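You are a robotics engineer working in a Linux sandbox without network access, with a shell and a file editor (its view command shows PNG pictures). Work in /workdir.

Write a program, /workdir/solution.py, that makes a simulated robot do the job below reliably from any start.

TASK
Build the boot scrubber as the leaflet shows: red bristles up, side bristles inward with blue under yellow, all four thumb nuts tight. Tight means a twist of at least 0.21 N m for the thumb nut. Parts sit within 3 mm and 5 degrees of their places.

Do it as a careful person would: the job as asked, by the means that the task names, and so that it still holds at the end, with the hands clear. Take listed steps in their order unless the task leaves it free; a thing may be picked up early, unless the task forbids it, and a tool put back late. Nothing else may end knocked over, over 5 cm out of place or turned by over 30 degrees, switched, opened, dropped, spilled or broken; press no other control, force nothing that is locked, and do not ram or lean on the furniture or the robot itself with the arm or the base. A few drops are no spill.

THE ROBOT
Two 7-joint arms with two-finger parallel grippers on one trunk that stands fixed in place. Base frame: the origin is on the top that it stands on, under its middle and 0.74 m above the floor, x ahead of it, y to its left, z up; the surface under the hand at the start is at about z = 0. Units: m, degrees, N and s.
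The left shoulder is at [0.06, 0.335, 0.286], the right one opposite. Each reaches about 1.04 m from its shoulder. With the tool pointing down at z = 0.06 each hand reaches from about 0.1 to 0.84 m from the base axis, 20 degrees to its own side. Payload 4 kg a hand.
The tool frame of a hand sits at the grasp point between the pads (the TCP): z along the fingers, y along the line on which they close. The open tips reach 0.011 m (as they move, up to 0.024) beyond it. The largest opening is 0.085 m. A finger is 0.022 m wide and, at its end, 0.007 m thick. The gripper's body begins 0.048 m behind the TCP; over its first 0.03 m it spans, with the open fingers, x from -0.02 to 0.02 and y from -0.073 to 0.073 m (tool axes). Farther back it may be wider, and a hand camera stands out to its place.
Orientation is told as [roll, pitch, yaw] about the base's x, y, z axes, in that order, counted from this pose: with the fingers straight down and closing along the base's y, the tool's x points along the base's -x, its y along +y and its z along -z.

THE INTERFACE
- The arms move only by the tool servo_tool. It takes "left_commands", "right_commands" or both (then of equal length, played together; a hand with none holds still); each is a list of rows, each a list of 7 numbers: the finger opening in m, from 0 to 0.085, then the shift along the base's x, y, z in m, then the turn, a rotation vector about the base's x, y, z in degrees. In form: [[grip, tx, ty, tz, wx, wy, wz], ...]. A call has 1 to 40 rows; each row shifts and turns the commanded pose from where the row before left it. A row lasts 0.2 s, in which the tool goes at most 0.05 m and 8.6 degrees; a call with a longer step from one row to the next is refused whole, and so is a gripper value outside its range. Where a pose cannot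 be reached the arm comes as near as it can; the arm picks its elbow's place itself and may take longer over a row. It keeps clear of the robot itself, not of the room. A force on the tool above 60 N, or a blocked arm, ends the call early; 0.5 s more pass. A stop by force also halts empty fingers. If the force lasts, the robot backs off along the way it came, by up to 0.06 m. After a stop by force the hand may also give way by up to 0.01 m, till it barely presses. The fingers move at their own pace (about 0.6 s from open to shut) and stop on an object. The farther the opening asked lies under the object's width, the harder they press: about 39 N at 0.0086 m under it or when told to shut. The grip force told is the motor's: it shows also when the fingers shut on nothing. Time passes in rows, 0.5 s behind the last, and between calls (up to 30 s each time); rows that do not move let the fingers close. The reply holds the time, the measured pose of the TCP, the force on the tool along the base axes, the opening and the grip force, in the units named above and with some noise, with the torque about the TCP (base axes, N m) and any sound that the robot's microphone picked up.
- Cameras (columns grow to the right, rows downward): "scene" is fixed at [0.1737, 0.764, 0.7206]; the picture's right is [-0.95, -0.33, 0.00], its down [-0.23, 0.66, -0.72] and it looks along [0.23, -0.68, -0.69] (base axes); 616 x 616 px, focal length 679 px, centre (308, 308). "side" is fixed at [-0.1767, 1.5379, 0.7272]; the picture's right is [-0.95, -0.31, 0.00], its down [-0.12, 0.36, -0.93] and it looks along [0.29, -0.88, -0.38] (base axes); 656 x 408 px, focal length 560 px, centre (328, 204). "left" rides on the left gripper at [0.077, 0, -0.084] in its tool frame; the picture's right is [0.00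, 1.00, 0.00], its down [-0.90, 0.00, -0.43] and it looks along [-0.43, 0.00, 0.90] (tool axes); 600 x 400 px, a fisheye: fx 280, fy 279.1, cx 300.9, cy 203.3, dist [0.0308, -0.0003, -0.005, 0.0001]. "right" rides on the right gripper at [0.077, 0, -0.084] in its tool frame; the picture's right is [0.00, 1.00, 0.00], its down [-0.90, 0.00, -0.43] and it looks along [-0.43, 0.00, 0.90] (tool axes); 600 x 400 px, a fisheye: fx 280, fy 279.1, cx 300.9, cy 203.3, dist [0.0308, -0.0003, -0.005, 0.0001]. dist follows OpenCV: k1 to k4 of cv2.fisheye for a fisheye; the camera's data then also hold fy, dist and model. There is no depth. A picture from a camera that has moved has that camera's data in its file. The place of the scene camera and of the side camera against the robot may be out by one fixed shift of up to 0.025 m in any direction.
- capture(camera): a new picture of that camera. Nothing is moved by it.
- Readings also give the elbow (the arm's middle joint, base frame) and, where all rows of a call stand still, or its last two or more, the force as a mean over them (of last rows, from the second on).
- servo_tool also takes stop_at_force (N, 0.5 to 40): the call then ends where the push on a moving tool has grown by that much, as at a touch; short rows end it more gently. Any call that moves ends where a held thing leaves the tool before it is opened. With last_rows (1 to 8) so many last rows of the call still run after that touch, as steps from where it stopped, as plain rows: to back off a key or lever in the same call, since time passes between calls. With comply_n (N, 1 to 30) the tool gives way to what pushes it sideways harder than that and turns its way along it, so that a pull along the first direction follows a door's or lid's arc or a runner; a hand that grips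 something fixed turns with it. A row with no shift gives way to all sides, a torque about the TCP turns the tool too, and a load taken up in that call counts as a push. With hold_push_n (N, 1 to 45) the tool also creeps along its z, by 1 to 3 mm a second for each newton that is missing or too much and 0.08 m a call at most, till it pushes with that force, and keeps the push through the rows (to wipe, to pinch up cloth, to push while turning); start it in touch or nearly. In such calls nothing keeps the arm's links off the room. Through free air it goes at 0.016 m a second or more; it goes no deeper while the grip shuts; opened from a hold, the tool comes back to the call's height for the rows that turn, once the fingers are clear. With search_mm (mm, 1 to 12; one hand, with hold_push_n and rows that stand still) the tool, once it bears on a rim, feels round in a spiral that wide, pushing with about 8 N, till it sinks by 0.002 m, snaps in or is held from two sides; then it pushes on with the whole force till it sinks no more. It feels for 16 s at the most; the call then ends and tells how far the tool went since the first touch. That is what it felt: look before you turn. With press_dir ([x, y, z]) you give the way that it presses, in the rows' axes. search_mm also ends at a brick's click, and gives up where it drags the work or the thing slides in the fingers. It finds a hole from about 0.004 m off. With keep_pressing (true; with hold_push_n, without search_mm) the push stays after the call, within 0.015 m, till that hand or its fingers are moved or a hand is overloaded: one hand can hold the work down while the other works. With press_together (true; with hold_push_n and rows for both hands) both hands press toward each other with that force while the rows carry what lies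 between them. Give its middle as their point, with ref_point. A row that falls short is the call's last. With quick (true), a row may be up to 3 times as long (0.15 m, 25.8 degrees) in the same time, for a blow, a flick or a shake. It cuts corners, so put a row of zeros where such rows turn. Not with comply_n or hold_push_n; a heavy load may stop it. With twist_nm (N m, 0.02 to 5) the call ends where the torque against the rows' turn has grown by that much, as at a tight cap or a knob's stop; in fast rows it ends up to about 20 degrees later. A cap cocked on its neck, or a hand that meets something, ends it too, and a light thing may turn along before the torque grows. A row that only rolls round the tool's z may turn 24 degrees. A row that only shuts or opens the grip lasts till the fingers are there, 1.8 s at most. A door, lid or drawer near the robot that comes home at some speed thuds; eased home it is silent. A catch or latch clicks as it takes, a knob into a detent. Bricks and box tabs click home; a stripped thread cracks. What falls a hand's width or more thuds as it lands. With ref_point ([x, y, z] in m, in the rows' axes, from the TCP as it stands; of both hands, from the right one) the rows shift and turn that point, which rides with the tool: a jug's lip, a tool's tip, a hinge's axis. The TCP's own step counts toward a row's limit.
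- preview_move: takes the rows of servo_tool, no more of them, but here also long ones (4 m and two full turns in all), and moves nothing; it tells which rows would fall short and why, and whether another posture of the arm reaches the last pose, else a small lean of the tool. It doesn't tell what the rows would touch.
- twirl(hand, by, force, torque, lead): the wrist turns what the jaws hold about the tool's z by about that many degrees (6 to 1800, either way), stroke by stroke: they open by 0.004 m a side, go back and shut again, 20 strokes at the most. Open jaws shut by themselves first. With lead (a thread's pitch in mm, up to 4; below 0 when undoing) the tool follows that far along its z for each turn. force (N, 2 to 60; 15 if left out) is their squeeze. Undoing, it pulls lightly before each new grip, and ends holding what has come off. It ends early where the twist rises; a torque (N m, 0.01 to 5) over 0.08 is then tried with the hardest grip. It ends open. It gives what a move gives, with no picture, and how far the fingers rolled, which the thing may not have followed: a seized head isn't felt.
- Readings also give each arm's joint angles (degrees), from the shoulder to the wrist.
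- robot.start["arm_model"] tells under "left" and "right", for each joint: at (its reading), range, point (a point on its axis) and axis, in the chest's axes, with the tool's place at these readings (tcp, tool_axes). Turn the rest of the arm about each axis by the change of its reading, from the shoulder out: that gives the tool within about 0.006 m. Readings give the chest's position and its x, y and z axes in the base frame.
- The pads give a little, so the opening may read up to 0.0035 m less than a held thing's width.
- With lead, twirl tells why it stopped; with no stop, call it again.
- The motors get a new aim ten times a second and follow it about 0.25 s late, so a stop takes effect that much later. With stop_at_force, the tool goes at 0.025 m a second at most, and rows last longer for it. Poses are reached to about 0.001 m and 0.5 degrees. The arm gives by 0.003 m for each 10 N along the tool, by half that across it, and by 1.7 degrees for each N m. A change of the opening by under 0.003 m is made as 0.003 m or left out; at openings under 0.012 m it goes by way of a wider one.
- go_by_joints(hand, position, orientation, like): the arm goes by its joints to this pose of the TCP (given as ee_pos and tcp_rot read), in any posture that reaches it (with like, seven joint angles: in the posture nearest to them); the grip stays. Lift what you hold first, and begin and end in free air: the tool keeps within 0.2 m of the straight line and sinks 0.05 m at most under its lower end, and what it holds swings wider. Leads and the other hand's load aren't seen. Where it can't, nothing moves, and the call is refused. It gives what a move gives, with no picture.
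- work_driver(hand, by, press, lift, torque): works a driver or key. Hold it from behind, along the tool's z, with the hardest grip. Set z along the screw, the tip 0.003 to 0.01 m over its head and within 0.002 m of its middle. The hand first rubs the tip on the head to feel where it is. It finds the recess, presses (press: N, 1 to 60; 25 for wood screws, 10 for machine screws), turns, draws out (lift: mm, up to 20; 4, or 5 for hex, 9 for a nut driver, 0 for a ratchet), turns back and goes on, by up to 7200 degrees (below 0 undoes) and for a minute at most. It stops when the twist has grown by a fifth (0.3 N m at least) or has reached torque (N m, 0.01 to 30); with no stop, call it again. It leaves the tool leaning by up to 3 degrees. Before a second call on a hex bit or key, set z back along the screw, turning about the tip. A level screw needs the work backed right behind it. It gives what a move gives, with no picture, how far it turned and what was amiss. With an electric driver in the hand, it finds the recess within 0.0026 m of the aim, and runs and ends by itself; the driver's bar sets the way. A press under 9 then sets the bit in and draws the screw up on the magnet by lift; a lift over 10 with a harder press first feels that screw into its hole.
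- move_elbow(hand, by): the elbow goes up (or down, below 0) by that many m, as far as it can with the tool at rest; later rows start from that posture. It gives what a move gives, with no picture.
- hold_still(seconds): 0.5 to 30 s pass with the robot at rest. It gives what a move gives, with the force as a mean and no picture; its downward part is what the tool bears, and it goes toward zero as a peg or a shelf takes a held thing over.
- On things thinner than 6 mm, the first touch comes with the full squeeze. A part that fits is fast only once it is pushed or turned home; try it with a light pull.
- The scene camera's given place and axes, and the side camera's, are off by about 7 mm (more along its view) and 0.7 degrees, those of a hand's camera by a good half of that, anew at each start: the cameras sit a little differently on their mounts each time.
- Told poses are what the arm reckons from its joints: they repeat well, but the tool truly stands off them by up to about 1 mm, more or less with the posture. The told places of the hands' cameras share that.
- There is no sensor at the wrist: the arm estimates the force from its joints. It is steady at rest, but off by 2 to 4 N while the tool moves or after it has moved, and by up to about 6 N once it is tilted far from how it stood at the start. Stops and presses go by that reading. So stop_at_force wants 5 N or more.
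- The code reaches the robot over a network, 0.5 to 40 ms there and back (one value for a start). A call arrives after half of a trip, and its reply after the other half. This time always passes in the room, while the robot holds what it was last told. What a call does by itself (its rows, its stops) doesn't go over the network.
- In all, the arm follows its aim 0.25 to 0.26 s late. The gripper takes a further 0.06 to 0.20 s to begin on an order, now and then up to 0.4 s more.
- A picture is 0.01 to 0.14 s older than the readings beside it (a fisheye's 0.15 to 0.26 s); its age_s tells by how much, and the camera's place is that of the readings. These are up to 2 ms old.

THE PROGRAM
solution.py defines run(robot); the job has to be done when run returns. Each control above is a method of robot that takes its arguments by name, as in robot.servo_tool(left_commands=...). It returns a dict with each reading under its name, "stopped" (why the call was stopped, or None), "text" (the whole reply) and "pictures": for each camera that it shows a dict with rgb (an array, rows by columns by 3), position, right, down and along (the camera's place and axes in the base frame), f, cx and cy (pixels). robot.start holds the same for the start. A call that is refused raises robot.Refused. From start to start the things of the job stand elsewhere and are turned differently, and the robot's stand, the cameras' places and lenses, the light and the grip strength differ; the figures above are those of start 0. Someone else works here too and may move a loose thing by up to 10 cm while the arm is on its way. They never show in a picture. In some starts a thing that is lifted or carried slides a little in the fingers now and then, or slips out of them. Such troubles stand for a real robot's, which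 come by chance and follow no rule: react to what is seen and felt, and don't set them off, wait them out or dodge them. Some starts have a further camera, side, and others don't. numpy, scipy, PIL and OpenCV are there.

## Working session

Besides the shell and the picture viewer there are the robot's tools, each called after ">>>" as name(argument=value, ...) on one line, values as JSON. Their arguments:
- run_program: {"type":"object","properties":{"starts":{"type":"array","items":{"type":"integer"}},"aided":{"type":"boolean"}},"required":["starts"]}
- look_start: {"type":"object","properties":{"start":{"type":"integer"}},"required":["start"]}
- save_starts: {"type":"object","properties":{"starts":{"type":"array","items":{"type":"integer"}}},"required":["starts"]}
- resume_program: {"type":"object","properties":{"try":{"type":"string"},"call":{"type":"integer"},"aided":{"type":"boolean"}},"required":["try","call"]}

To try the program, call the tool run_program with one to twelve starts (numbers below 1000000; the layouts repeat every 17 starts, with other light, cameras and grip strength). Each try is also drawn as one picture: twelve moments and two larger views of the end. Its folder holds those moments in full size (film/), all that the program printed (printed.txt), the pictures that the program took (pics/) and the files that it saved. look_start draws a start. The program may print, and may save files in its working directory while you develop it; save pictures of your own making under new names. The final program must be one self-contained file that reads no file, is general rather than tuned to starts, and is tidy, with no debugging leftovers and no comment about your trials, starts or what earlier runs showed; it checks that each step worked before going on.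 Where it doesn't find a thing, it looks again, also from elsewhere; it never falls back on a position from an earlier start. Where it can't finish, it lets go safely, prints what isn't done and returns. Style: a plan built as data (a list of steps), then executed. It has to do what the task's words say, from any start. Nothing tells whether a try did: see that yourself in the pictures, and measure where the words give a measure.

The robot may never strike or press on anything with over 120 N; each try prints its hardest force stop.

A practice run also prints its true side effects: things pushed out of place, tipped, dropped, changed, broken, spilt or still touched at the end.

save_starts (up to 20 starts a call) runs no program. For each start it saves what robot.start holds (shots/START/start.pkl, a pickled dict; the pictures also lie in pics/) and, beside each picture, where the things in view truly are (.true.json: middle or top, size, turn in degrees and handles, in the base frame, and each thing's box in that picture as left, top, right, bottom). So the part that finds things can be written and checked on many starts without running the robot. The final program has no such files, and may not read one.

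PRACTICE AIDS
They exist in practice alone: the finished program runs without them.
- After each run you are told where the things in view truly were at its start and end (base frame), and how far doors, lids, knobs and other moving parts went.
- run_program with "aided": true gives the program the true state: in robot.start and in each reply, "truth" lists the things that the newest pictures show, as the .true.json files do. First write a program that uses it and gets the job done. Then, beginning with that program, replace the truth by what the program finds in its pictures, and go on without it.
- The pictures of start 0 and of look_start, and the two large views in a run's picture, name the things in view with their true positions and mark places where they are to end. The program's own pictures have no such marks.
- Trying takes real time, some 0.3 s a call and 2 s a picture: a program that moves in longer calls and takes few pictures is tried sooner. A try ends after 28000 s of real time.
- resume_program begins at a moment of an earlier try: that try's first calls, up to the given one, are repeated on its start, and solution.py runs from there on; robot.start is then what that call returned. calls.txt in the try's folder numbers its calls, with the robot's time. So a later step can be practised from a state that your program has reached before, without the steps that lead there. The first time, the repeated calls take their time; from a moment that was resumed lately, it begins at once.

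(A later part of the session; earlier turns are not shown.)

```bash
cd /workdir; cat src/f_job.py
```

```text
# ------------------------------------------------------------------------------------------ job

HOVER = 85.0
TIGHT = 0.34  # N m
STROKE = 280.0


def viewpoint(place, yaw, back=90.0, pitch=0.0):
    """The tool's pose for looking down at a place from 300 mm above the table."""
    camera = shift(*place[:2, 3], 300) @ spin(z=yaw) @ shift(x=-back) @ spin(y=pitch) @ DOWN
    return camera @ shift(*-CAMERA[:3, 3])


class Job:
    """The robot at work: the methods that take a step are the actions of the plan."""

    def __init__(self, robot):
        self.robot, self.scene = robot, Scene()
        self.arms = [Arm(robot, "right"), Arm(robot, "left")]
        self.active = self.arms[1]  # the other one keeps out of the way
        self.moves = []             # those that have been tried for the present step
        self.pulls = []             # likewise
        self.searches = 0           # how often the present step has searched in vain
        self.taken_from = None      # the tool's pose when it took up its load

    # Getting about

    def travel(self, arm, goal):
        """Takes the tool to the goal, over all that lies between and no higher than needed."""
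        if arm is not self.active:
            self.park()
            self.active = arm
        body = [solid.surface[::3] for solid in finger_solids(arm.grip) + HAND_BODY]
        body = np.vstack(body + ([arm.load.surface] if arm.load else []))
        ceiling = self.scene.ceiling()
        arm.raise_elbow()
        path, heights = [arm.pose] + arm.sweep(arm.pose, goal), []
        for pose in path:
            points = transform(pose, body)
            heights.append(max(pose[2, 3] + max(0, *ceiling[cells(points)] - points[:, 2]), arm.least_height(pose)))
        rising = np.maximum.accumulate(heights[1:] + heights[-1:])
        falling = np.maximum.accumulate((heights[:1] + heights[:-1])[::-1])[::-1]
        heights = np.maximum(heights, np.minimum(rising, falling))
        path = [at_height(pose, z) for pose, z in zip(path, heights)] + [goal]
        if not arm.reaches(path):
            arm.barred.append(goal)
            raise Trouble(f"the {arm.name} arm can't get there")
        arm.move(path, rest=1)
        arm.raise_elbow()

    def park(self):
        self.travel(self.active, shift(400, 450 * self.active.side, 260) @ spin(z=180) @ DOWN)
        self.active.untwist()

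    def arm_costs(self):
        return {arm: 0 if arm is self.active else 2 for arm in self.arms}

    # Looking

    def views_of(self, arm, poses):
        views = []
        for pose in poses:
            self.travel(arm, pose)
            if arm.grip < 85:
                arm.set_grip(85)
            views.append(arm.look())
        return views

    def circle(self, place):
        """Three views of a place from different sides."""
        place = shift(np.clip(place[0, 3], 200, 500), np.clip(place[1, 3], -400, 450))
        arm = self.active if place[1, 3] * self.active.side > -150 else self.arms[self.active is self.arms[0]]
        swings = (100, 180, 260) if arm.swing(arm.pose) < 180 else (260, 180, 100)
        return self.views_of(arm, [viewpoint(place, arm.azimuth(place @ DOWN) + swing) for swing in swings])

    def look_around(self, place):
        self.scene.update(self.circle(place), place)

    def search(self, kind, slot):
        """Looks all over the table, and then once more from other places, while a part is missing."""
        scene = self.scene
        if scene.missing(kind) and self.searches < 2:
            for x, y in ((280, 0), (280, 230), (460, 280), (460, -280), (280, -230), (200, -110), (200, 110)):
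                if scene.missing(kind):
                    self.look_around(shift(x + 50 * self.searches, y * 1.4 ** self.searches + scene.base.pose[1, 3]))
            self.searches += scene.missing(kind) > 0
            if not scene.parts(kind):  # it may have dropped into its place, which a touch will tell
                scene.loose.append(Thing(kind, scene.base.pose @ slot))
        if not scene.parts(kind):
            raise Impasse(f"no {kind.name} is to be found")

    def survey(self, step):
        scene = self.scene = Scene()
        overviews = (self.views_of(self.arms[0], [viewpoint(shift(300, y), yaw)])[0]
                     for y, yaw in ((0, 270), (0, 180), (200, 180), (-200, 180)))
        scene.base = next(filter(None, (find_base(BASE, view) for view in overviews)), None)
        if scene.base is None:
            raise Trouble("the base isn't to be seen")
        rounds, sides = [], []
        for arm in self.arms:
            place = scene.base.pose
            views = self.views_of(arm, [viewpoint(place, 0, back=20, pitch=15)]
                                  + [viewpoint(place, yaw * arm.side) for yaw in (90, 180, 270)])
            scene.base = calibrate(arm, scene.base, views)
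            if scene.base.match < 0.75:
                raise Trouble("the views of the base don't agree")
            rounds += views
            sides += self.circle(shift(380, place[1, 3] + 250 * arm.side))
        scene.leaflet = find_leaflet(rounds + sides, scene.base)
        if scene.leaflet.match < 0.4:
            raise Trouble("the leaflet isn't to be seen")
        scene.add_missing(sides, tumbled=False)
        scene.add_missing(rounds + sides, tumbled=False)
        scene.note_table()

    def confirm(self, arm, part):
        """Measures the part anew from close by."""
        views, others = [arm.look()], self.scene.things(but=part)
        found = refit(part, views, IN_PLACE, others)
        if found.match < 0.55 or distance(found.pose, part.pose) > 8:
            raise Trouble(f"the {part.kind.name} is no longer where it was")
        part.pose = found.pose

    # Handling parts

    def choose(self, kind, slot):
        """The best way to bring a part to the slot, or failing that to where it is easier to take."""
        scene, arms, goal = self.scene, self.arm_costs(), self.scene.base.pose @ slot
        parts = sorted(scene.parts(kind), key=lambda part: distance(part.pose, goal))
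        parts = [part for part in parts if scene.base.gap(part.surface).min() < 3] or parts
        goals = {part: [(distance(part.pose, goal) / 40, goal)] for part in parts if part.upright}
        move = best_move(scene, goals, arms, self.moves, LAY_ASIDE + 20)
        move = move or best_move(scene, {part: free_places(scene, part, arms) for part in parts},
                                 arms, self.moves, OUT_OF_QUESTION)
        if move is None or sum(distance(tried.part.pose, move.part.pose) < 10 for tried in self.moves) >= 3:
            self.pull_free([move.part] if move else parts)
        if move is None:
            raise Impasse(f"there is no room to take the {kind.name}")
        self.moves.append(move)
        return move

    def pull_free(self, parts):
        """Drags one of the parts into the open, if there is a way to."""
        pull = next(filter(None, (best_pull(self.scene, part, self.arm_costs(), self.pulls) for part in parts)), None)
        if pull is None:
            return
        arm, self.moves = pull.arm, []
        self.pulls.append(pull)
        arm.set_grip(0)
        self.travel(arm, shift(z=3) @ pull.tool @ shift(z=-APPROACH))
        if not arm.feel(shift(z=3) @ pull.tool):
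            arm.feel(shift(z=-8) @ pull.tool, force=7)
        arm.play(arm.rows([pull.way @ arm.pose], step=5), hold_push_n=10, press_dir=[0, 0, -1])
        arm.move([shift(z=15) @ arm.pose])
        pull.part.pose = pull.way @ pull.part.pose
        raise Trouble(f"the {pull.part.kind.name} had to be pulled into the open")

    def pick_up(self, move):
        arm, part = move.arm, move.part
        arm.grip = move.opening
        self.travel(arm, shift(z=HOVER) @ part.pose @ move.closing)
        self.scene.loose.remove(part)
        self.confirm(arm, part)
        arm.move([part.pose @ move.closing @ shift(z=-APPROACH)])
        if arm.feel(part.pose @ move.closing):
            raise Trouble("something is in the fingers' way")
        self.confirm(arm, part)
        arm.settle(part.pose @ move.closing)
        if not arm.take(move.grasp.width):
            raise Trouble(f"the fingers didn't close on the {part.kind.name}")
        arm.load, self.taken_from = Thing(part.kind, inverse(move.grasp.held)), arm.pose
        if arm.feel(shift(z=25) @ arm.pose, force=20) or not arm.holds():
            raise Trouble(f"the {part.kind.name} didn't come along")

    def release(self, arm):
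        """Opens the fingers and draws them back."""
        if arm.load and arm.holds():
            self.scene.loose.append(Thing(arm.load.kind, arm.pose @ arm.load.pose))
        arm.load = None
        arm.set_grip(max(arm.grip, arm.width + 10))
        arm.move([shift(z=45) @ arm.pose if lean_of(arm.pose) < 35 else arm.pose @ shift(z=-45)])

    def put_down(self, arm, tool):
        self.travel(arm, shift(z=25) @ tool)
        arm.feel(shift(z=-0.5) @ tool, force=7)
        self.release(arm)

    def line_up(self, arm, slot, rise):
        """Brings the load just over the slot, as one picture shows both; returns the seated tool's pose."""
        for _ in range(4):
            view = arm.look()
            part = fit_in_fingers(Thing(arm.load.kind, arm.pose @ arm.load.pose), view, [self.scene.base])
            base = fit(self.scene.base, [view], IN_PLACE, [part], (), (5, 3, 2, 2))
            if not arm.holds() or part.match < 0.5 or base.match < 0.4:
                raise Trouble(f"the {part.kind.name} and its place aren't seen as they should be")
            seat = base.pose @ slot @ inverse(part.pose) @ arm.pose
            close = distance(arm.pose, shift(z=rise + 8) @ seat) < 2
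            arm.settle(shift(z=rise + 8) @ seat)
            if close:
                break
        return seat

    def insert(self, arm, slot, entry):
        """Lowers the load into a pocket or onto the studs, which begin at the height of the entry."""
        rise, tool = entry - slot[2, 3], self.scene.base.pose @ slot @ inverse(arm.load.pose)
        self.travel(arm, shift(z=rise + 20) @ tool)
        for _ in range(3):
            seat = self.line_up(arm, slot, rise)[2, 3]
            for _ in range(4):
                arm.feel(at_height(arm.pose, tool[2, 3] - 4))
                caught = arm.pose[2, 3]
                if caught > tool[2, 3] + 2.5:
                    arm.search()
                if arm.pose[2, 3] < seat + 2.5 or arm.pose[2, 3] > caught - 2:
                    break
            if arm.pose[2, 3] - seat < rise - 2:
                return self.release(arm)
            arm.move([shift(z=10) @ arm.pose])
        raise Trouble(f"the {arm.load.kind.name} doesn't go in")

    def bring(self, move, slot, entry):
        self.pick_up(move)
        if distance(move.goal, self.scene.base.pose @ slot) > 1:
            self.put_down(move.arm, move.goal @ move.grasp.held)
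            raise Trouble(f"the {move.part.kind.name} had to be laid down for a better grip")
        self.insert(move.arm, inverse(self.scene.base.pose) @ move.goal, entry)

    def press_on(self, arm, tool, top):
        """Presses down with the tips of the shut fingers; returns how far above the top they are stopped."""
        tool = shift(z=top - lowest(tool, 0)) @ tool
        arm.set_grip(0)
        if arm is self.active and distance(arm.pose, tool) < 60:
            arm.move([shift(z=15) @ tool])
        else:
            self.travel(arm, shift(z=15) @ tool)
        arm.feel(shift(z=-5) @ tool)
        above = arm.pose[2, 3] - tool[2, 3]
        arm.move([shift(z=10) @ arm.pose])
        arm.grip = 50
        arm.move([shift(z=15) @ arm.pose])
        return above

    def mount(self, step):
        self.search(step.kind, step.slot)
        scene, move = self.scene, self.choose(step.kind, step.slot)
        place, part = scene.base.pose @ step.slot, move.part
        if scene.part_in(step.kind, step.slot) is not part or distance(move.goal, place) > 1:
            self.bring(move, step.slot, step.entry)
            part = scene.loose[-1]
        tool = move.goal @ shift(y=-move.grasp.held[1, 3]) @ move.grasp.held
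        above = self.press_on(move.arm, tool, transform(place, step.kind.surface)[:, 2].max())
        part.pose = shift(z=above if above > 2.5 else 0) @ place
        self.confirm(move.arm, part)
        if abs(above) > 2.5 or scene.part_in(step.kind, step.slot) is not part:
            raise Trouble(f"the {step.kind.name} isn't seated")
        scene.join(part, step.slot)

    # The thumb nuts

    def reach_for_nut(self, slot, height):
        """Puts the open fingers round the nut on this stud; returns the arm and the tool's pose."""
        nut = self.scene.base.pose @ at_height(slot, height)
        tool = shift(*nut[:3, 3]) @ grasps(NUT, NUT.rests[0])[0].held
        arm = min(self.arms, key=lambda arm: self.arm_costs()[arm] - arm.side * nut[1, 3] / 50)
        tool = tool @ spin(z=arm.swing(tool) - 180 - STROKE / 2)
        arm.grip = NUT_WIDTH + 12
        self.travel(arm, shift(z=25) @ tool)
        base = fit(self.scene.base, [arm.look()], IN_PLACE, (), (), (5, 3, 2, 2))
        if base.match < 0.4:
            raise Trouble("the base is no longer where it was")
        tool[:2, 3] = (base.pose @ slot)[:2, 3]
        if arm.feel(tool):
            raise Trouble("something is in the fingers' way")
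        return arm, tool

    def run_down(self, arm, tool, depth):
        """Turns the nut down in long strokes till it bears on the rail."""
        sunk = 0.0
        for _ in range(int(depth / THREAD_PITCH * 360 / STROKE) + 5):
            arm.settle(shift(z=-min(sunk, depth) - 0.5) @ tool)
            if not arm.take(NUT_WIDTH):
                raise Trouble("the fingers didn't close on the thumb nut")
            bears = arm.roll(-STROKE, twist_nm=0.4)
            arm.set_grip(NUT_WIDTH + 10)
            turned = (yaw_of(tool) - yaw_of(arm.pose) + 30) % 360 - 30
            arm.roll(turned)
            sunk += THREAD_PITCH * turned / 360
            if bears and sunk > depth - 3:
                return
        raise Trouble("the thumb nut doesn't run down")

    def twist_tight(self, arm, tool):
        arm.settle(tool)
        arm.roll(-60)
        arm.reading = self.robot.twirl(hand=arm.name, by=360, torque=TIGHT, lead=THREAD_PITCH)
        tight = "rose to the torque" in (arm.reading["stopped"] or "")
        arm.grip = arm.width
        self.release(arm)
        if not tight:
            raise Trouble("the thumb nut doesn't get tight")

    def screw_on(self, step):
        scene, start = self.scene, at_height(step.slot, THREAD_START)
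        self.search(NUT, start)
        nut = scene.part_in(NUT, at_height(step.slot, (THREAD_START + NUT_SEAT) / 2), slack=6)
        if not nut:
            self.bring(self.choose(NUT, start), start, step.entry)
            nut = scene.loose[-1]
        height = np.clip((inverse(scene.base.pose) @ nut.pose)[2, 3], NUT_SEAT, THREAD_START)
        arm, tool = self.reach_for_nut(step.slot, height)
        self.run_down(arm, tool, height - NUT_SEAT)
        nut.pose = scene.base.pose @ step.slot
        self.twist_tight(arm, shift(z=NUT_SEAT - height) @ tool)
        if self.press_on(arm, arm.pose, STUD_TOP) > 2:
            raise Trouble("the thumb nut isn't down on the rail")
        scene.join(nut, step.slot)

    def retighten(self, step):
        self.twist_tight(*self.reach_for_nut(step.slot, NUT_SEAT))

    def stand_clear(self, step):
        self.park()

    # When an attempt has failed

    def let_go(self):
        """Empties the hand: what it still holds goes back, or else straight down."""
        arm = self.active
        if arm.load and arm.holds():
            with contextlib.suppress(Trouble, self.robot.Refused):
                return self.put_down(arm, self.taken_from)
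            arm.feel(at_height(arm.pose, 20), force=7)
        self.release(arm)

    def carry_out(self, step):
        self.moves, self.pulls, self.searches, place = [], [], 0, None
        for _ in range(ATTEMPTS):
            try:
                if place is not None:
                    self.let_go()
                    if step.kind:
                        self.look_around(place)
                return step.action(self, step)
            except (Trouble, self.robot.Refused) as trouble:
                print(f"{step.text}: {trouble}")
                place = self.active.pose
        raise Impasse(f"it didn't work in {ATTEMPTS} attempts")


# ----------------------------------------------------------------------------------------- plan

ATTEMPTS = 16


@dataclass
class Step:
    text: str
    action: object
    kind: Kind = None
    slot: np.ndarray = None  # the part's place, in the frame of the scrubber's base
    entry: float = STUD_TOP  # the height at which it meets the base


def build_plan():
    plan = [Step("find the base and the parts", Job.survey)]
    for number, x in enumerate(BRUSH_POCKETS, 1):
        slot = shift(x, 0, POCKET_FLOOR) @ spin(z=90)
        plan.append(Step(f"fit red brush {number}, bristles up", Job.mount, RED, slot, TRAY_TOP))
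    slot = shift(BAR_POCKET, 0, POCKET_FLOOR) @ spin(z=90)
    plan.append(Step("fit the mud bar", Job.mount, BAR, slot, TRAY_TOP))
    height = COLLAR_TOP
    for kind in (BLUE, YELLOW, RAIL):
        for number, turn in enumerate((0, 180), 1):
            slot = spin(z=turn) @ shift(0, -STUD_Y, height)
            plan.append(Step(f"fit {kind.name} {number}", Job.mount, kind, slot))
        height += kind.solids[0].high[2]
    nuts = list(enumerate((shift(x, y, NUT_SEAT) for x, y in STUDS), 1))
    plan += [Step(f"screw on thumb nut {number}", Job.screw_on, NUT, slot) for number, slot in nuts]
    plan += [Step(f"check that nut {number} is tight", Job.retighten, NUT, slot) for number, slot in nuts[::-1]]
    return plan + [Step("take the hands away", Job.stand_clear)]


def run(robot):
    job, plan = Job(robot), build_plan()
    for number, step in enumerate(plan):
        try:
            job.carry_out(step)
        except Impasse as impasse:
            with contextlib.suppress(Trouble, robot.Refused):
                job.let_go()
                job.park()
            print(f"Stopped: {impasse}.  Not done:", "; ".join(later.text for later in plan[number:]))
            return
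    print("The boot scrubber is built.")
```

```bash
cd /workdir; cat src/c_vision.py
```

```text
# --------------------------------------------------------------------------------------- seeing

CAMERA = shift(77, 0, -84.5) @ spin(y=-25.46) @ spin(z=90)  # a hand's camera in its tool's frame
GRID_STEP = 4.0
TABLE = np.stack(np.meshgrid(np.arange(40, 720, GRID_STEP), np.arange(-580, 640, GRID_STEP), [0.0],
                             indexing="ij"), -1)[:, :, 0]

# How far a pose may be from its first guess: along x, y and z, and turned about them.
ON_TABLE = (50, 50, 0.5, 0.2, 0.2, 30)
ANY_WAY = (50, 50, 15, 15, 15, 30)
PROPPED = (10, 10, 0.5, 5, 5, 5)
IN_PLACE = (4, 4, 0.2, 0.1, 0.1, 3)
IN_FINGERS = (0.7, 0.4, 1.5, 0.3, 1, 0.3)


def ramp(values, start, end):
    return np.clip((values - start) / (end - start), 0, 1)


def sample(image, pixels):
    pixels = pixels.astype(np.float32)
    return cv2.remap(image, pixels[..., 0], pixels[..., 1], cv2.INTER_LINEAR)


class View:
    """A picture of a hand's fisheye camera."""

    def __init__(self, picture, arm):
        self.lens, self.arm = picture, arm
        self.tool, self.fingers = arm.pose, finger_solids(arm.width) + HAND_BODY[:1]
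        self.image = cv2.GaussianBlur(picture["rgb"].astype(np.float32), (0, 0), 0.6)

    @property
    def camera(self):
        return self.tool @ CAMERA @ self.arm.mount

    def project(self, points):
        x, y, z = np.moveaxis(transform(inverse(self.camera), points), -1, 0)
        radius = np.hypot(x, y) + 1e-9
        theta = np.minimum(np.arctan2(radius, z), 1.5)
        scale = theta * np.polyval([*self.lens["dist"][::-1], 1], theta ** 2) / radius
        return np.stack([self.lens["cx"] + self.lens["f"] * scale * x,
                         self.lens["cy"] + self.lens["fy"] * scale * y], -1)

    def sees(self, points, others=()):
        """Which points are in the picture, and hidden neither by the fingers nor by other things."""
        height, width = self.image.shape[:2]
        offset = self.project(points) - (width / 2, height / 2)
        seen = (np.abs(offset[:, 1]) < height / 2 - 5) & (np.hypot(*offset.T) < width / 2 - 6)
        for pose, solids in [(self.tool, self.fingers)] + [(t.pose, t.kind.solids) for t in others]:
            back = inverse(pose)
            eye, local = transform(back, self.camera[:3, 3]), transform(back, points[seen])
            seen[seen] = ~np.any([solid.hides(eye, local, 1.0) for solid in solids], axis=0)
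        return seen

    def overlooks(self, pose):
        """Whether the camera is above this place, rather than far to one side of it."""
        x, y, z = (self.camera - pose)[:3, 3]
        return np.hypot(x, y) < 1.3 * z

    @cached_property
    def colours(self):
        """For each colour a map from 0 to 1, judged against the wood of the table."""
        logs = np.log(cv2.GaussianBlur(self.image, (0, 0), 0.7) + 6)
        spots = TABLE[::3, ::3].reshape(-1, 3)
        wood = sample(logs, self.project(spots[self.sees(spots)])[None])[0]
        wood = wood[np.abs(wood[:, 0] - wood[:, 2] - 0.35) < 0.25]
        wood = np.median(wood[wood[:, 1] >= np.median(wood[:, 1])], axis=0)
        red, green, blue = np.moveaxis(logs - wood, -1, 0)
        a, b, light = red - green, blue - green, np.maximum(np.maximum(red, green), blue)
        grey = ramp(b - a, 0.04, 0.14) * ramp(b, 0.5, 0.35) * ramp(a, -0.3, -0.18) * ramp(a, 0.25, 0.1)
        return {"red": ramp(a, 0.25, 0.55),
                "yellow": ramp(b, -0.25, -0.55) * ramp(a, 0.45, 0.3),
                "blue": ramp(b, 0.3, 0.5) * ramp(a, -0.1, -0.25),
                "green": ramp(a - 0.5 * b, -0.08, -0.22) * ramp(b, 0.2, 0.1),
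                "dark": grey * ramp(light, -0.3, -0.55),
                "steel": grey * ramp(light, -1.4, -1.0),
                "white": ramp(b - a, -0.15, 0.15)}


def edge_points(thing, view, others, by_colour):
    """The thing's edges that the view shows: points, tangents, outward directions (base frame)."""
    kind, eye = thing.kind, transform(inverse(thing.pose), view.camera[:3, 3])
    rows = []
    for solid in kind.solids[:kind.coloured] if by_colour else [s for s in kind.solids if s.sharp]:
        edges = solid.edges(eye)
        ends = edges[:, :3] + 0.4 * edges[:, 6:9]
        if by_colour:
            ends, edges = (ends + 2 * (ends - eye))[edges[:, 9] > 0], edges[edges[:, 9] > 0]
        hidden = [other.hides(eye, ends, -0.3 if other.sharp else 1.0)
                  for other in kind.solids if other is not solid]
        rows.append(edges[~np.any(hidden + [np.zeros(len(edges))], axis=0)])
    for hollow in () if by_colour else kind.hollows:
        edges = hollow.mouth(eye)
        rows.append(edges[~np.any([s.hides(eye, edges[:, :3], -0.3) for s in kind.solids], axis=0)])
    rows = np.vstack(rows)
    points = transform(thing.pose, rows[:, :3])
    seen = view.sees(points, others)
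    turned = thing.pose[:3, :3].T
    return points[seen], rows[seen, 3:6] @ turned, rows[seen, 6:9] @ turned, seen.sum() / max(1, len(seen))


@dataclass
class Edges:
    """Where a view shows the edges of a thing, against where they were expected."""
    points: np.ndarray   # in the base frame
    slopes: np.ndarray   # pixels outward for each mm that a point moves
    offsets: np.ndarray  # pixels outward
    expected: int        # how many were looked for
    share: float         # how much of the thing's edges is in sight

    def jacobian(self, frame):
        """The change of the offsets with a shift and a turn of the points in this frame."""
        points, slopes = transform(inverse(frame), self.points), self.slopes @ frame[:3, :3]
        return np.c_[slopes, np.radians(np.cross(points, slopes))]

    def hits(self, frame, step):
        """How many lie within a pixel or 0.7 mm of their places after this step."""
        left = np.abs(self.offsets - self.jacobian(frame) @ step)
        return np.sum(left < np.maximum(1.0, 0.7 * np.linalg.norm(self.slopes, axis=1)))


def find_edges(thing, view, others, span, by_colour):
    points, tangents, outs, share = edge_points(thing, view, others, by_colour)
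    if len(points) < 3:
        return Edges(np.zeros((0, 3)), np.zeros((0, 3)), np.zeros(0), len(points), 0.0)
    pixels = view.project(points)
    along = unit(view.project(points + 0.1 * tangents) - pixels)
    outward = view.project(points + 0.1 * outs) - pixels
    outward -= along * (outward * along).sum(1)[:, None]
    stride = 1.0 if by_colour else 0.5
    steps = np.arange(-span - 2 * stride, span + 2.1 * stride, stride)
    lines = pixels[:, None] + steps[:, None] * unit(outward)[:, None]
    image = view.colours[thing.kind.colour] if by_colour else view.image
    profile = sum(sample(image, lines + k * along[:, None]) for k in (-1, 0, 1)) / 3
    change = profile[:, :-2] - profile[:, 2:]
    strength = change / 0.15 if by_colour else np.linalg.norm(change, axis=2) / 4
    before, peak, after = strength[:, :-2], strength[:, 1:-1], strength[:, 2:]
    steps = steps[2:-2]
    merit = peak * (peak >= before) * (peak > after) * np.exp(-0.5 * (steps / (0.6 * span)) ** 2)
    best = np.arange(len(points)), merit.argmax(1)
    bend = np.minimum(before[best] - 2 * peak[best] + after[best], -1e-6)
    offsets = steps[best[1]] + stride * np.clip(0.5 * (before[best] - after[best]) / bend, -1, 1)
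    found = (merit[best] > 0) & (peak[best] > 1)
    slopes = outs * 10 * np.linalg.norm(outward, axis=1)[:, None]
    return Edges(points[found], slopes[found], offsets[found], len(points), share)


def robust_step(jacobian, offsets, strayed, spread, span):
    """The change that best explains the offsets, outliers aside, and keeps near the first guess."""
    scale, prior = max(0.4, span / 4), np.diag(1 / np.square(np.array(spread, float)))
    step = np.zeros(len(spread))
    for _ in range(5):
        weights = 0.25 / scale ** 2 / (1 + ((offsets - jacobian @ step) / scale) ** 2)
        weighted = jacobian.T * weights
        step = np.linalg.solve(weighted @ jacobian + prior, weighted @ offsets - prior @ strayed)
    return step


def as_vector(pose):
    return np.r_[pose[:3, 3], rotation_vector(pose)]


def as_pose(vector):
    return shift(*vector[:3]) @ spin(*vector[3:])


def by_match(thing):
    return thing.match


def fit(thing, views, spread, others=(), by_colour=(12, 7, 4), by_edges=(3, 2, 2), axes=spin()):
    """The thing, moved till its edges lie on those in the pictures.  The spread is along the axes;
    by_colour and by_edges tell for each round how many pixels to either side an edge is looked for."""
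    frame = axes.copy()
    frame[:3, 3] = transform(thing.pose, thing.kind.solids[0].middle)
    found, change = Thing(thing.kind, thing.pose), np.eye(4)
    for span, coarse in [(s, True) for s in by_colour] + [(s, False) for s in by_edges]:
        edges = [find_edges(found, view, others, span, coarse) for view in views]
        jacobian = np.vstack([e.jacobian(frame @ change) for e in edges])
        offsets = np.concatenate([e.offsets for e in edges])
        step = robust_step(jacobian, offsets, as_vector(change), spread, span)
        change = change @ as_pose(step)
        found.pose = frame @ change @ inverse(frame) @ thing.pose
    hits = np.array([e.hits(frame @ change, step) for e in edges])
    expected, shown = np.array([e.expected for e in edges]), np.array([e.share > 0.35 for e in edges])
    found.match = hits.sum() / max(10, expected.sum())
    found.shown, found.support = shown.sum(), np.sum(shown & (hits > 0.5 * expected))
    return found


def refit(thing, views, spread, others=()):
    """A fit by the edges alone, or one led by the colour first if that turns out better."""
    found = fit(thing, views, spread, others, (), (6, 4, 3, 2, 2))
    if found.match > 0.85:
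        return found
    return max(found, fit(thing, views, spread, others, (20, 12, 7, 4)), key=by_match)


def fit_in_fingers(thing, view, others):
    """The same for a thing in the hand, which may have slid some way out of the fingers."""
    slid = [Thing(thing.kind, shift(z=-slide) @ thing.pose) for slide in (0, 3.5, 7, 10.5)]
    return max((fit(guess, [view], IN_FINGERS, others, (), (7, 4, 3, 2, 2), view.tool) for guess in slid),
               key=lambda found: found.match - 0.02 * distance(found.pose, thing.pose))


def calibrate(arm, base, views):
    """Fits the base and the seat of the arm's camera together to views from several sides."""
    guess = shift(*base.pose[:2, 3]) @ spin(z=yaw_of(base.pose))
    found, spread = Thing(base.kind, guess), ON_TABLE + (4, 4, 7, 0.5, 0.5, 0.5)
    for span in (16, 12, 8, 6, 4, 3, 2, 2):
        edges = [find_edges(found, view, (), span, by_colour=False) for view in views]
        jacobian = np.vstack([np.c_[e.jacobian(found.pose), -e.jacobian(view.camera)]
                              for e, view in zip(edges, views)])
        strayed = np.r_[as_vector(inverse(guess) @ found.pose), as_vector(arm.mount)]
        step = robust_step(jacobian, np.concatenate([e.offsets for e in edges]), strayed, spread, span)
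        found.pose, arm.mount = found.pose @ as_pose(step[:6]), arm.mount @ as_pose(step[6:])
    return fit(found, views, ON_TABLE, by_colour=(), by_edges=(2,))


@lru_cache(maxsize=None)
def stencil(kind, rest, yaw):
    """The weights that single out the thing's colour in a top view, when it lies that way."""
    pose = spin(z=yaw) @ kind.lying(spin(*rest.turn))
    size = int(np.abs(kind.surface).max() * 1.45 / GRID_STEP) + 5
    shape = np.zeros((2 * size + 1, 2 * size + 1), np.uint8)
    for number, solid in enumerate(kind.solids):
        points = transform(pose, solid.surface)
        cells = points[points[:, 2] < 60, 1::-1] / GRID_STEP + size
        if len(cells):
            hull = cv2.convexHull(np.round(16 * cells).astype(np.int32))
            cv2.fillConvexPoly(shape, hull, int(number < kind.coloured), shift=4)
    ring = cv2.dilate(shape, np.ones((7, 7))) - shape
    return (shape / shape.sum() - 0.6 * ring / ring.sum()).astype(np.float32)


def guesses(kind, rest, view, others=(), level=0.0):
    """Things lying about at that level where the view shows their colour in about their shape."""
    lying = shift(z=level) @ kind.lying(spin(*rest.turn))
    height = transform(lying, kind.core)[:, 2].max() - level
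    places = TABLE + (level + np.clip(28, 0.75 * height, height)) * UP
    top = sample(view.colours[kind.colour], view.project(places))
    top[top > 0] *= view.sees(places[top > 0], [other for other in others if other.kind is LEAFLET])
    turns = np.arange(0, 360 // len(Thing(kind, lying).rest()[1]), 10)
    for yaws in np.array_split(turns, max(1, len(turns) // 18)):
        scores = np.array([cv2.filter2D(top, -1, stencil(kind, rest, yaw), borderType=cv2.BORDER_CONSTANT)
                           for yaw in yaws])
        best = scores.max(0)
        peaks = np.argwhere((best > 0.25) & (best >= cv2.dilate(best, np.ones((9, 9)))))
        things = (Thing(kind, shift(*TABLE[row, column]) @ spin(z=yaws[scores[:, row, column].argmax()]) @ lying)
                  for row, column in sorted(peaks, key=lambda peak: -best[tuple(peak)])[:40])
        yield from itertools.islice((t for t in things if t.sunk(others) < 0.4 and t.headroom(others) < 25), 8)


def contrast(thing, views, others):
    """How much more of its colour the views show within the thing's outline than just outside it."""
    core, inside, outside = transform(thing.pose, thing.kind.core), [[0.0]], [[0.0]]
    for view in views:
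        outline, _, outward, _ = edge_points(thing, view, others, by_colour=True)
        for shares, points in ((inside, core), (outside, outline + 5 * outward)):
            points = points[view.sees(points, others)]
            if len(points):
                shares.append(sample(view.colours[thing.kind.colour], view.project(points)[None])[0])
    return np.concatenate(inside).mean() - np.concatenate(outside).mean()


def credit(thing, views, others):
    """How well the views bear out that the thing lies so: about 1 at best, 0 if they don't."""
    if thing.support < 2 or thing.match < 0.55 or thing.surface[:, 2].min() < -4 or thing.sunk(others) > 0.1:
        return 0.0
    colour = contrast(thing, views, others)
    score = 0.7 * thing.match + 0.3 * colour
    return score if colour > 0.25 and score > 0.62 else 0.0


def fit_propped(thing, views, others):
    """The fit for a thing that may lean or lie on others; it has to touch something."""
    thing = refit(thing, views, ANY_WAY, others)
    for _ in range(3):
        gap = thing.headroom(others)
        if abs(gap) < 1.5 or thing.match < 0.4:
            break
        thing = fit(Thing(thing.kind, shift(z=-gap) @ thing.pose), views, PROPPED, others, (), (4, 3, 2, 2))
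    thing.match -= 0.05 + 0.02 * abs(thing.headroom(others))
    return thing


def recognise(kind, views, others, tumbled=False, wanted=1):
    """As many things of this kind as are wanted and the views agree on.  They are taken to stand the
    right way up on the table, or else to have tumbled and to lie anyhow, also on other things."""
    found = {}
    for level in (0, 10, 45, 80, 115) if tumbled else (0,):
        for rest in kind.rests if tumbled else kind.rests[:1]:
            tried = []
            for guess in (guess for view in views for guess in guesses(kind, rest, view, others, level)):
                near = [view for view in views if view.overlooks(guess.pose)]
                if len(near) >= 2 and all(max(guess.misfit(pose)) > 8 for pose in tried):
                    thing = fit_propped(guess, near, others) if level else refit(guess, near, ON_TABLE, others)
                    found[thing] = credit(thing, near, others)
                    tried += [guess.pose, thing.pose] if found[thing] else [guess.pose]
        ranked = sorted(filter(found.get, found), key=found.get, reverse=True)
        best = [thing for n, thing in enumerate(ranked) if all(thing.sunk([t]) < 0.1 for t in ranked[:n])][:wanted]
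        if sum(found[thing] > 0.85 for thing in best) == wanted:
            break
    return best


def find_base(kind, view):
    """The base's likeliest pose in one view of a camera that needn't be calibrated, or None."""
    found = [fit(guess, [view], (50, 50, 7, 0.5, 0.5, 30), (), (), (16, 12, 8, 6, 4, 3, 2, 2))
             for guess in guesses(kind, kind.rests[0], view)]
    return max((thing for thing in found if thing.support), key=by_match, default=None)


def find_leaflet(views, base):
    """The leaflet stands behind the base, with its foot where the wood gives way to paper."""
    seen = np.array([v.sees(TABLE.reshape(-1, 3), [base]).reshape(TABLE.shape[:2]) for v in views])
    paper = np.array([sample(v.colours["white"], v.project(TABLE)) - 0.5 for v in views])
    paper = (seen * paper).sum(0) / np.maximum(seen.sum(0), 1)
    weights = np.zeros((9, int(2 * LEAFLET.solids[0].half[1] / GRID_STEP) + 20))
    weights[:4, 10:-10], weights[5:], weights[5:, 10:-10] = -1, -1, 1
    scores = cv2.filter2D(paper, -1, weights, borderType=cv2.BORDER_CONSTANT)
    scores[TABLE[..., 0] < base.surface[:, 0].max() - 10] = -np.inf
    guess = shift(*TABLE.reshape(-1, 3)[scores.argmax()]) @ LEAFLET_SLOPE
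    return max((fit(Thing(LEAFLET, shift(y=y) @ guess), views, ON_TABLE, [base], (), (8, 5, 3, 2))
                for y in range(-30, 31, 10)), key=by_match)
```

```bash
cd /workdir; ls runs | tail -14; grep -n -B12 -A6 "60 N\|above 60\|force" runs/015_start55/log.txt | cut -c1-260 | head -120
```

```text
014_start49
014_start50
015_start51
015_start52
015_start53
015_start54
015_start55
015_start56
015_start58
015_start59
015_start64
015_start65
015_start66
015_start67
173-[1983 267 t908.6]   move left [ 310. -123.    7.] yaw 52 rest (0, 0, 0) grasp [-13.   0.  27.] lean 17/8 op 44 goal [311. -41. 111.] eff 2.3 1.6 room 5.1 5.1
174-[2009 268 t933.7]     refit rail v89 m 0.90 sup 1/1 d 0.2 err [-0.3 -0.3 -0.9] tilt 14/13
175-[2014 268 t938.1]     refit rail v90 m 0.94 sup 1/1 d 0.3 err [-0.3 -0.  -0.8] tilt 14/13
176-[2045 268 t951.0]     inhand v91 m 0.30 [ 0.  -0.1  0.1] [ 0.5  0.2 -0.4] err [ 1.1 -2.5  4.9] tilt 1/23
177-fit rail 1: the rail and its place aren't seen as they should be
178-[2108 290 t965.9]   recognise rail T v92-94 ['[269. -86.   5.] m0.89 err [ 0.2 -0.2 -0.8] tilt 7/10'] TRUE [([0.269, -0.086, 0.012], 107.0, 10)]
179-[2264 349 t965.9]   pull rail [269. -86.   5.] ('left', array([-15., -26.]), 'lean 20')
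180-[2296 349 t1004.2]     feel hit [-0.3  0.   5.5] F [-0.7  0.8  1.1] w 0.0  
181-[2301 349 t1004.2]     drag None [(array([ 250. , -122.4,   33.7]), [0.6, 1.5, 2.6])]
182-fit rail 1: the rail had to be pulled into the open
183-[2381 396 t1021.4]   pull rail [265. -94.   4.] ('left', array([-75., -27.]), 'lean 20')
184-[2425 396 t1061.2]     feel hit [-0.5 -0.5  5. ] F [-0.8  1.6 -0.4] w 0.0  
185:[2430 396 t1061.2]     drag stopped in row 3 (left hand): the force on the tool passed its limit at 60 N (the readings are from after the stop); the commanded pose is now the measured one [(array([ 247.3, -100.9,   35.6]), [1.3, 2.1, 1.7])]
186-fit rail 1: the rail had to be pulled into the open
187-[2457 397 t1079.2]     refit rail v100 m 0.28 sup 0/3 d 11.1 err [-77.4 -14.9   4. ] tilt 7/0
188-[2468 401 t1079.2]   recognise rail T v98-100 ['[262. -97.  -0.] m0.98 err [-0.4 -0.1 -0.3] tilt 0/0'] TRUE [([0.262, -0.097, 0.006], 101.0, 0)]
189-[2501 421 t1079.2]   pull rail [262. -97.  -0.] ('left', array([-66., -24.]), 'lean 20')
190-[2527 421 t1113.7]     feel hit [-0.5  0.3  6.5] F [-0.2 -0.1 -0.7] w 0.0  
191-[2535 421 t1113.7]     drag None [(array([ 188.5, -125.2,   35.6]), [4.0, 1.8, 12.1])]
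```

```bash
cd /workdir; grep -n -B14 -A6 "60 N\|above 60\|force" runs/015_start67/log.txt | cut -c1-260 | head -80; cat dev/show.py dev/w.py
```

```text
173-[2742 446 t1186.8]     refit thumb nut v119 m 0.87 sup 1/1 d 0.6 err [-0.3  0.3  0.2] tilt 180/180
174-[2749 446 t1191.5]     refit thumb nut v120 m 0.93 sup 1/1 d 0.7 err [-0.9  0.6  0.2] tilt 180/180
175-screw on thumb nut 3: the thumb nut had to be laid down for a better grip
176-[2797 446 t1226.2]     refit thumb nut v123 m 0.43 sup 1/3 d 32.4 err [-1.6  4.2  8.9] tilt 90/0
177-[2806 454 t1226.2]   recognise thumb nut T v121-123 ['[ 377. -235.    0.] m0.86 err [ 0.7  0.1 -0.2] tilt 0/0'] TRUE [([0.376, -0.235, 0.008], 5.0, 0)]
178-[2807 455 t1226.2]   move right [ 377. -235.    0.] yaw 0 rest (0, 0, 0) grasp [ 0.  0. 26.] lean 0/0 op 54 goal [261. 138. 132.] eff 0.0 1.2 room 20.0 11.1
179-[2817 455 t1239.1]     refit thumb nut v124 m 0.71 sup 1/1 d 0.2 err [ 0.8  0.3 -0.2] tilt 0/0
180-[2822 455 t1243.6]     refit thumb nut v125 m 0.75 sup 1/1 d 0.3 err [ 0.6  0.1 -0.1] tilt 0/0
181-[2839 455 t1254.5]     inhand v126 m 0.80 [ 0.   0.5 -0. ] [-0.2  0.  -0.1] err [0.4 0.4 0.7] tilt 1/1
182-[2845 455 t1257.5]     inhand v127 m 0.80 [ 0.   0.4 -0. ] [-0.2  0.1 -0.2] err [0.5 0.  0.2] tilt 0/1
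183-[2865 455 t1265.3]   joined thumb nut [0.8 0.5] err [-0.2 -0.3  0.8] tilt 0/0
184-[2865 455 t1265.3] STEP screw on thumb nut 4
185-[2867 457 t1265.3]   move right [ 675. -198.   16.] yaw -0 rest (0, 180, 0) grasp [-11.   0. -10.] lean 50/40 op 54 goal [ 472. -245.   15.] eff 6.1 5.8 room 20.0 20.0
186-[2876 457 t1275.0]     MOVE from [261.7 138.3 199.6] y-121 [ 56.6  34.1 -16.6  81.3   9.8  66.8 -14.9] to [ 669.2 -207.1  110.9] y60 l50 got [ 670.3 -209.5  194.8] y60 [ -6.6  39.8   5.2  93.4 -70.7  53.4 -61.3] [ 327.1 -366.   609.1] [ 0.1  0.4 -1.1]
187:screw on thumb nut 4: the right arm didn't get to its goal (stopped in row 33 (right hand): the force on the tool passed its limit at 60 N (the readings are from after the stop); the commanded pose is now the measured one)
188-[2901 460 t1291.3]   move right [ 675. -198.   16.] yaw 0 rest (0, 180, 0) grasp [-11.   0. -10.] lean 50/40 op 54 goal [ 464. -248.   15.] eff 5.7 4.9 room 20.0 13.5
189-[2915 460 t1301.3]     refit thumb nut v132 m 0.95 sup 1/1 d 0.5 err [ 0.3 -0.1  0.6] tilt 180/180
190-[2922 460 t1306.0]     refit thumb nut v133 m 0.88 sup 1/1 d 0.6 err [ 0.9 -0.2  0.6] tilt 180/180
191-[2937 460 t1315.9]     DROP thumb nut row 9/23 [ 558.3 -224.8   92.3]
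192-screw on thumb nut 4: dropped on purpose
193-[2970 468 t1333.3]   recognise thumb nut T v134-136 ['[ 586. -229.   16.] m0.87 err [0.6 0.7 0.2] tilt 180/180'] TRUE [([0.585, -0.23, 0.008], 32.0, 180)]
from dev.w import *
import sys
def crop(v,p,w=200,h=150,scale=2):
    u=v.project(np.array([p],float))[0]; x0=int(np.clip(u[0]-w/2,0,600-w)); y0=int(np.clip(u[1]-h/2,0,400-h))
    im=cv2.resize(v.lens['rgb'][y0:y0+h,x0:x0+w],None,fx=scale,fy=scale,interpolation=cv2.INTER_CUBIC).copy()
    return im
def sheet(cases,name='dev/a.png',w=200,h=130):
    rows=[]
    for run,n,p in cases:
        ims=[crop(lv(run,n+k),p,w,h) for k in range(3)]
        cv2.putText(ims[0],f'{run[-7:]} v{n}',(4,16),0,.55,(255,255,0),2)
        rows.append(np.hstack(ims))
    cv2.imwrite(name,np.vstack(rows)[:,:,::-1])
from dev.v import *
NAMES={k.name:k for k in (BASE,RED,BAR,BLUE,YELLOW,RAIL,NUT,LEAFLET)}
def lv(run,n):
    d=pickle.load(open(f'runs/{run}/v{n:03d}.pkl','rb'))
    a=Arm(FakeRobot(d['reading']),d['hand']); a.mount=d['mount']
    p=dict(d['picture']); p['rgb']=cv2.imdecode(d['png'],1)
    v=View(p,a); v.n=n; v.d=d; v.truth=[from_truth(t) for t in d['truth'] if t['name'] in KINDS]
    sc=Scene(); mk=lambda t: None if t is None else Thing(NAMES[t[0]],t[1])
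    sc.base=mk(d['base']); sc.leaflet=mk(d['leaflet']); sc.loose=[mk(t) for t in d['loose']]
    for name,slot in d['joined']:
        sc.unfitted[NAMES[name]]-=1
        if sc.base: sc.base.kind=sc.base.kind.carrying(NAMES[name],slot)
    a.load=mk(d['load']); v.scene=sc
    return v
```

```bash
cd /workdir; grep -n "MOVE from\|UNREACH" runs/015_start*/log.txt | cut -c1-420 | awk -F: '{c[$1]++; if (c[$1]<=4) print}'
```

```text
runs/015_start52/log.txt:59:[870 101 t419.3]     MOVE from [472.2 297.1  59. ] y-180 [  8.3  34.8   5.5 111.9  -5.4  33.5   0.3] to [288.8   5.5  73.7] y92 l0 got [288.1   4.3 105.1] y92 [ 41.   29.7 -19.2 112.   14.5  40.5  19.2] [220.  199.  651.9] [-1.1  1.4 -0.1]
runs/015_start55/log.txt:62:[827 108 t362.5]     MOVE from [ 425.2 -140.9   64.7] y-89 [ 26.4  34.1  -1.2 111.9   1.5  34.1  62.7] to [195.3  54.5  78.6] y-85 l0 got [355.2 -81.7 200.5] y-88 [ 35.8  17.4  -5.4 107.    2.2  55.3  50.2] [ 165.1 -260.9  687.1] [ 1.9 -1.   0.9]
runs/015_start55/log.txt:69:[1028 154 t434.5]     MOVE from [ 405.4 -205.9   55.2] y-136 [-12.1  64.7  -8.1  84.2 -27.5  85.   66.1] to [ 433.5 -234.    76.4] y-136 l62 got [ 421.7 -229.1   76.6] y-137 [-13.6  64.4  -7.6  79.3 -26.1  91.4  64.3] [ 426.9 -423.8  469. ] [ 0.   2.  -4.6]
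runs/015_start55/log.txt:71:[1029 154 t436.4]     MOVE from [ 421.4 -229.4   76.6] y-137 [-13.5  64.4  -7.6  79.2 -26.   91.4  64.3] to [ 450.  -257.3   97.3] y-137 l63 got [ 418.7 -230.6   79.6] y-137 [-13.6  64.3  -7.6  79.3 -25.8  92.1  64.1] [ 426.9 -423.8  469. ] [ 0.7  0.1 -3.8]
runs/015_start55/log.txt:73:[1031 154 t438.4]     MOVE from [ 418.8 -230.7   79.5] y-137 [-13.6  64.3  -7.6  79.2 -25.8  92.1  64.1] to [ 447.8 -258.5   99.8] y-137 l63 got [ 414.9 -232.4   84.4] y-138 [-13.7  64.3  -7.7  79.2 -25.4  93.3  63.9] [ 427.1 -424.9  468.9] [ 0.9  1.6 -3.5]
runs/015_start58/log.txt:15:[176 23 t114.5]     MOVE from [385.9 260.8  59.8] y95 [ 25.   29.3  17.8 126.9 -19.8  26.7  93.6] to [361.2  67.8  74. ] y97 l0 got [380.2 217.2 156.6] y95 [ 39.6  17.   25.9 119.5 -10.7  45.7  77.3] [161. 254. 687.] [ 0.9  1.2 -1.2]
runs/015_start58/log.txt:142:[1487 148 t760.5]     MOVE from [248.2 404.5  54.1] y158 [  9.3  31.9  20.8 135.    1.2  33.3  31.6] to [297.5 144.2 190. ] y-173 l22 got [260.  346.4  98.5] y164 [ 18.1  24.9  20.4 130.4  -2.7  46.8  19.9] [232.  279.9 667. ] [ 0.5  1.3 -0.5]
runs/015_start64/log.txt:37:[373 31 t213.3]     MOVE from [377.8 248.8  59.3] y89 [  6.9  28.9  -9.3 127.4  10.7  24.3  66.1] to [299.6  35.8  73.8] y94 l0 got [319.6  89.1 195.9] y93 [ 26.   15.8 -21.  111.7   7.4  54.1  36.6] [164.  285.9 691.1] [ 0.8 -0.2 -0.5]
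runs/015_start64/log.txt:215:[2364 202 t1176.6]     MOVE from [ 292.8 -307.2   26.4] y-90 [175.3 -83.3 104.7 132.3  71.1 106.8 -37.7] to [ 292.6 -278.3   60.9] y-90 l40 got [ 293.7 -294.1   45.8] y-91 [175.4 -88.5  94.9 130.2  66.8 116.6 -41.1] [ 480.  -351.1  302.8] [-1.   0.6  0. ]
runs/015_start64/log.txt:217:[2367 202 t1178.8]     MOVE from [ 293.7 -294.1   45.8] y-91 [175.4 -88.5  94.9 130.2  66.8 116.6 -41.1] to [ 294.2 -265.4   80.4] y-91 l40 got [ 293.6 -293.2   49. ] y-91 [175.4 -88.8  93.8 130.1  66.1 117.4 -41.5] [ 480.  -351.1  301. ] [0.1 0.  0.2]
runs/015_start64/log.txt:219:[2369 202 t1180.8]     MOVE from [ 293.6 -293.2   48.9] y-91 [175.5 -88.7  93.9 130.1  66.2 117.4 -41.5] to [ 294.1 -264.5   83.5] y-91 l40 got [ 293.6 -293.1   50. ] y-91 [175.5 -88.6  93.8 130.1  66.  117.4 -41.5] [ 480. -351.  303.] [-0.2  0.1 -0.4]
runs/015_start65/log.txt:301:[6414 1615 t3098.8]     UNREACHABLE right from [ 399.7 -279.2  215.4] [144.9 -14.6 131.5 113.7  12.8  57.   67.7] to [ 357.4 -246.5  114.6] y-46 l50 axis [ 5.3 -5.5 -6.4] sw 251 span 291 right hand would fall short: row 12, 13, 14 (row 12: joint 1 at its end (1 is at the shoulder); short by 0.009 m and 5.0 degrees; another posture of the arm reaches the last pose)
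runs/015_start65/log.txt:304:[6431 1616 t3112.0]     UNREACHABLE right from [ 403.7 -292.1  215. ] [148.8 -13.6 139.  113.3  10.8  56.6 -85.7] to [ 357.3 -246.7  114.4] y134 l50 axis [ 5.3 -5.5 -6.4] sw 72 span 291 right hand would fall short: row 9, 10, 11 (row 9: joint 1, 7 at its end (1 is at the shoulder); short by 0.005 m and 2.0 degrees; another posture of the arm reaches the last pose)
runs/015_start65/log.txt:313:[6556 1618 t3196.0]     UNREACHABLE right from [ 363.7 -256.8   57. ] [172.2 -31.2 150.9 130.7  42.8  29.3  41.4] to [395.7 150.5 189. ] y-119 l15 axis [ 1.2  2.3 -9.7] sw 187 span 549 right hand would fall short: row 11, 12, 13, 14, 15, 16 (row 11: joint 1 at its end (1 is at the shoulder); short by 0.027 m and 3.0 degrees; another posture of the arm reaches the last pose)
runs/015_start65/log.txt:323:[6669 1627 t3276.6]     UNREACHABLE right from [ 364.4 -262.5   51.1] [172.5 -30.1 159.7 131.7  27.2  21.9 -15.7] to [396.9 152.8 187. ] y-119 l0 axis [  0.   0. -10.] sw 186 span 629 right hand would fall short: row 9, 10, 11, 12, 13, 14, 15, 16 (row 9: joint 1 at its end (1 is at the shoulder); short by 0.009 m and 1.0 degrees; another posture of the arm reaches the last pose)
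runs/015_start67/log.txt:186:[2876 457 t1275.0]     MOVE from [261.7 138.3 199.6] y-121 [ 56.6  34.1 -16.6  81.3   9.8  66.8 -14.9] to [ 669.2 -207.1  110.9] y60 l50 got [ 670.3 -209.5  194.8] y60 [ -6.6  39.8   5.2  93.4 -70.7  53.4 -61.3] [ 327.1 -366.   609.1] [ 0.1  0.4 -1.1]
```

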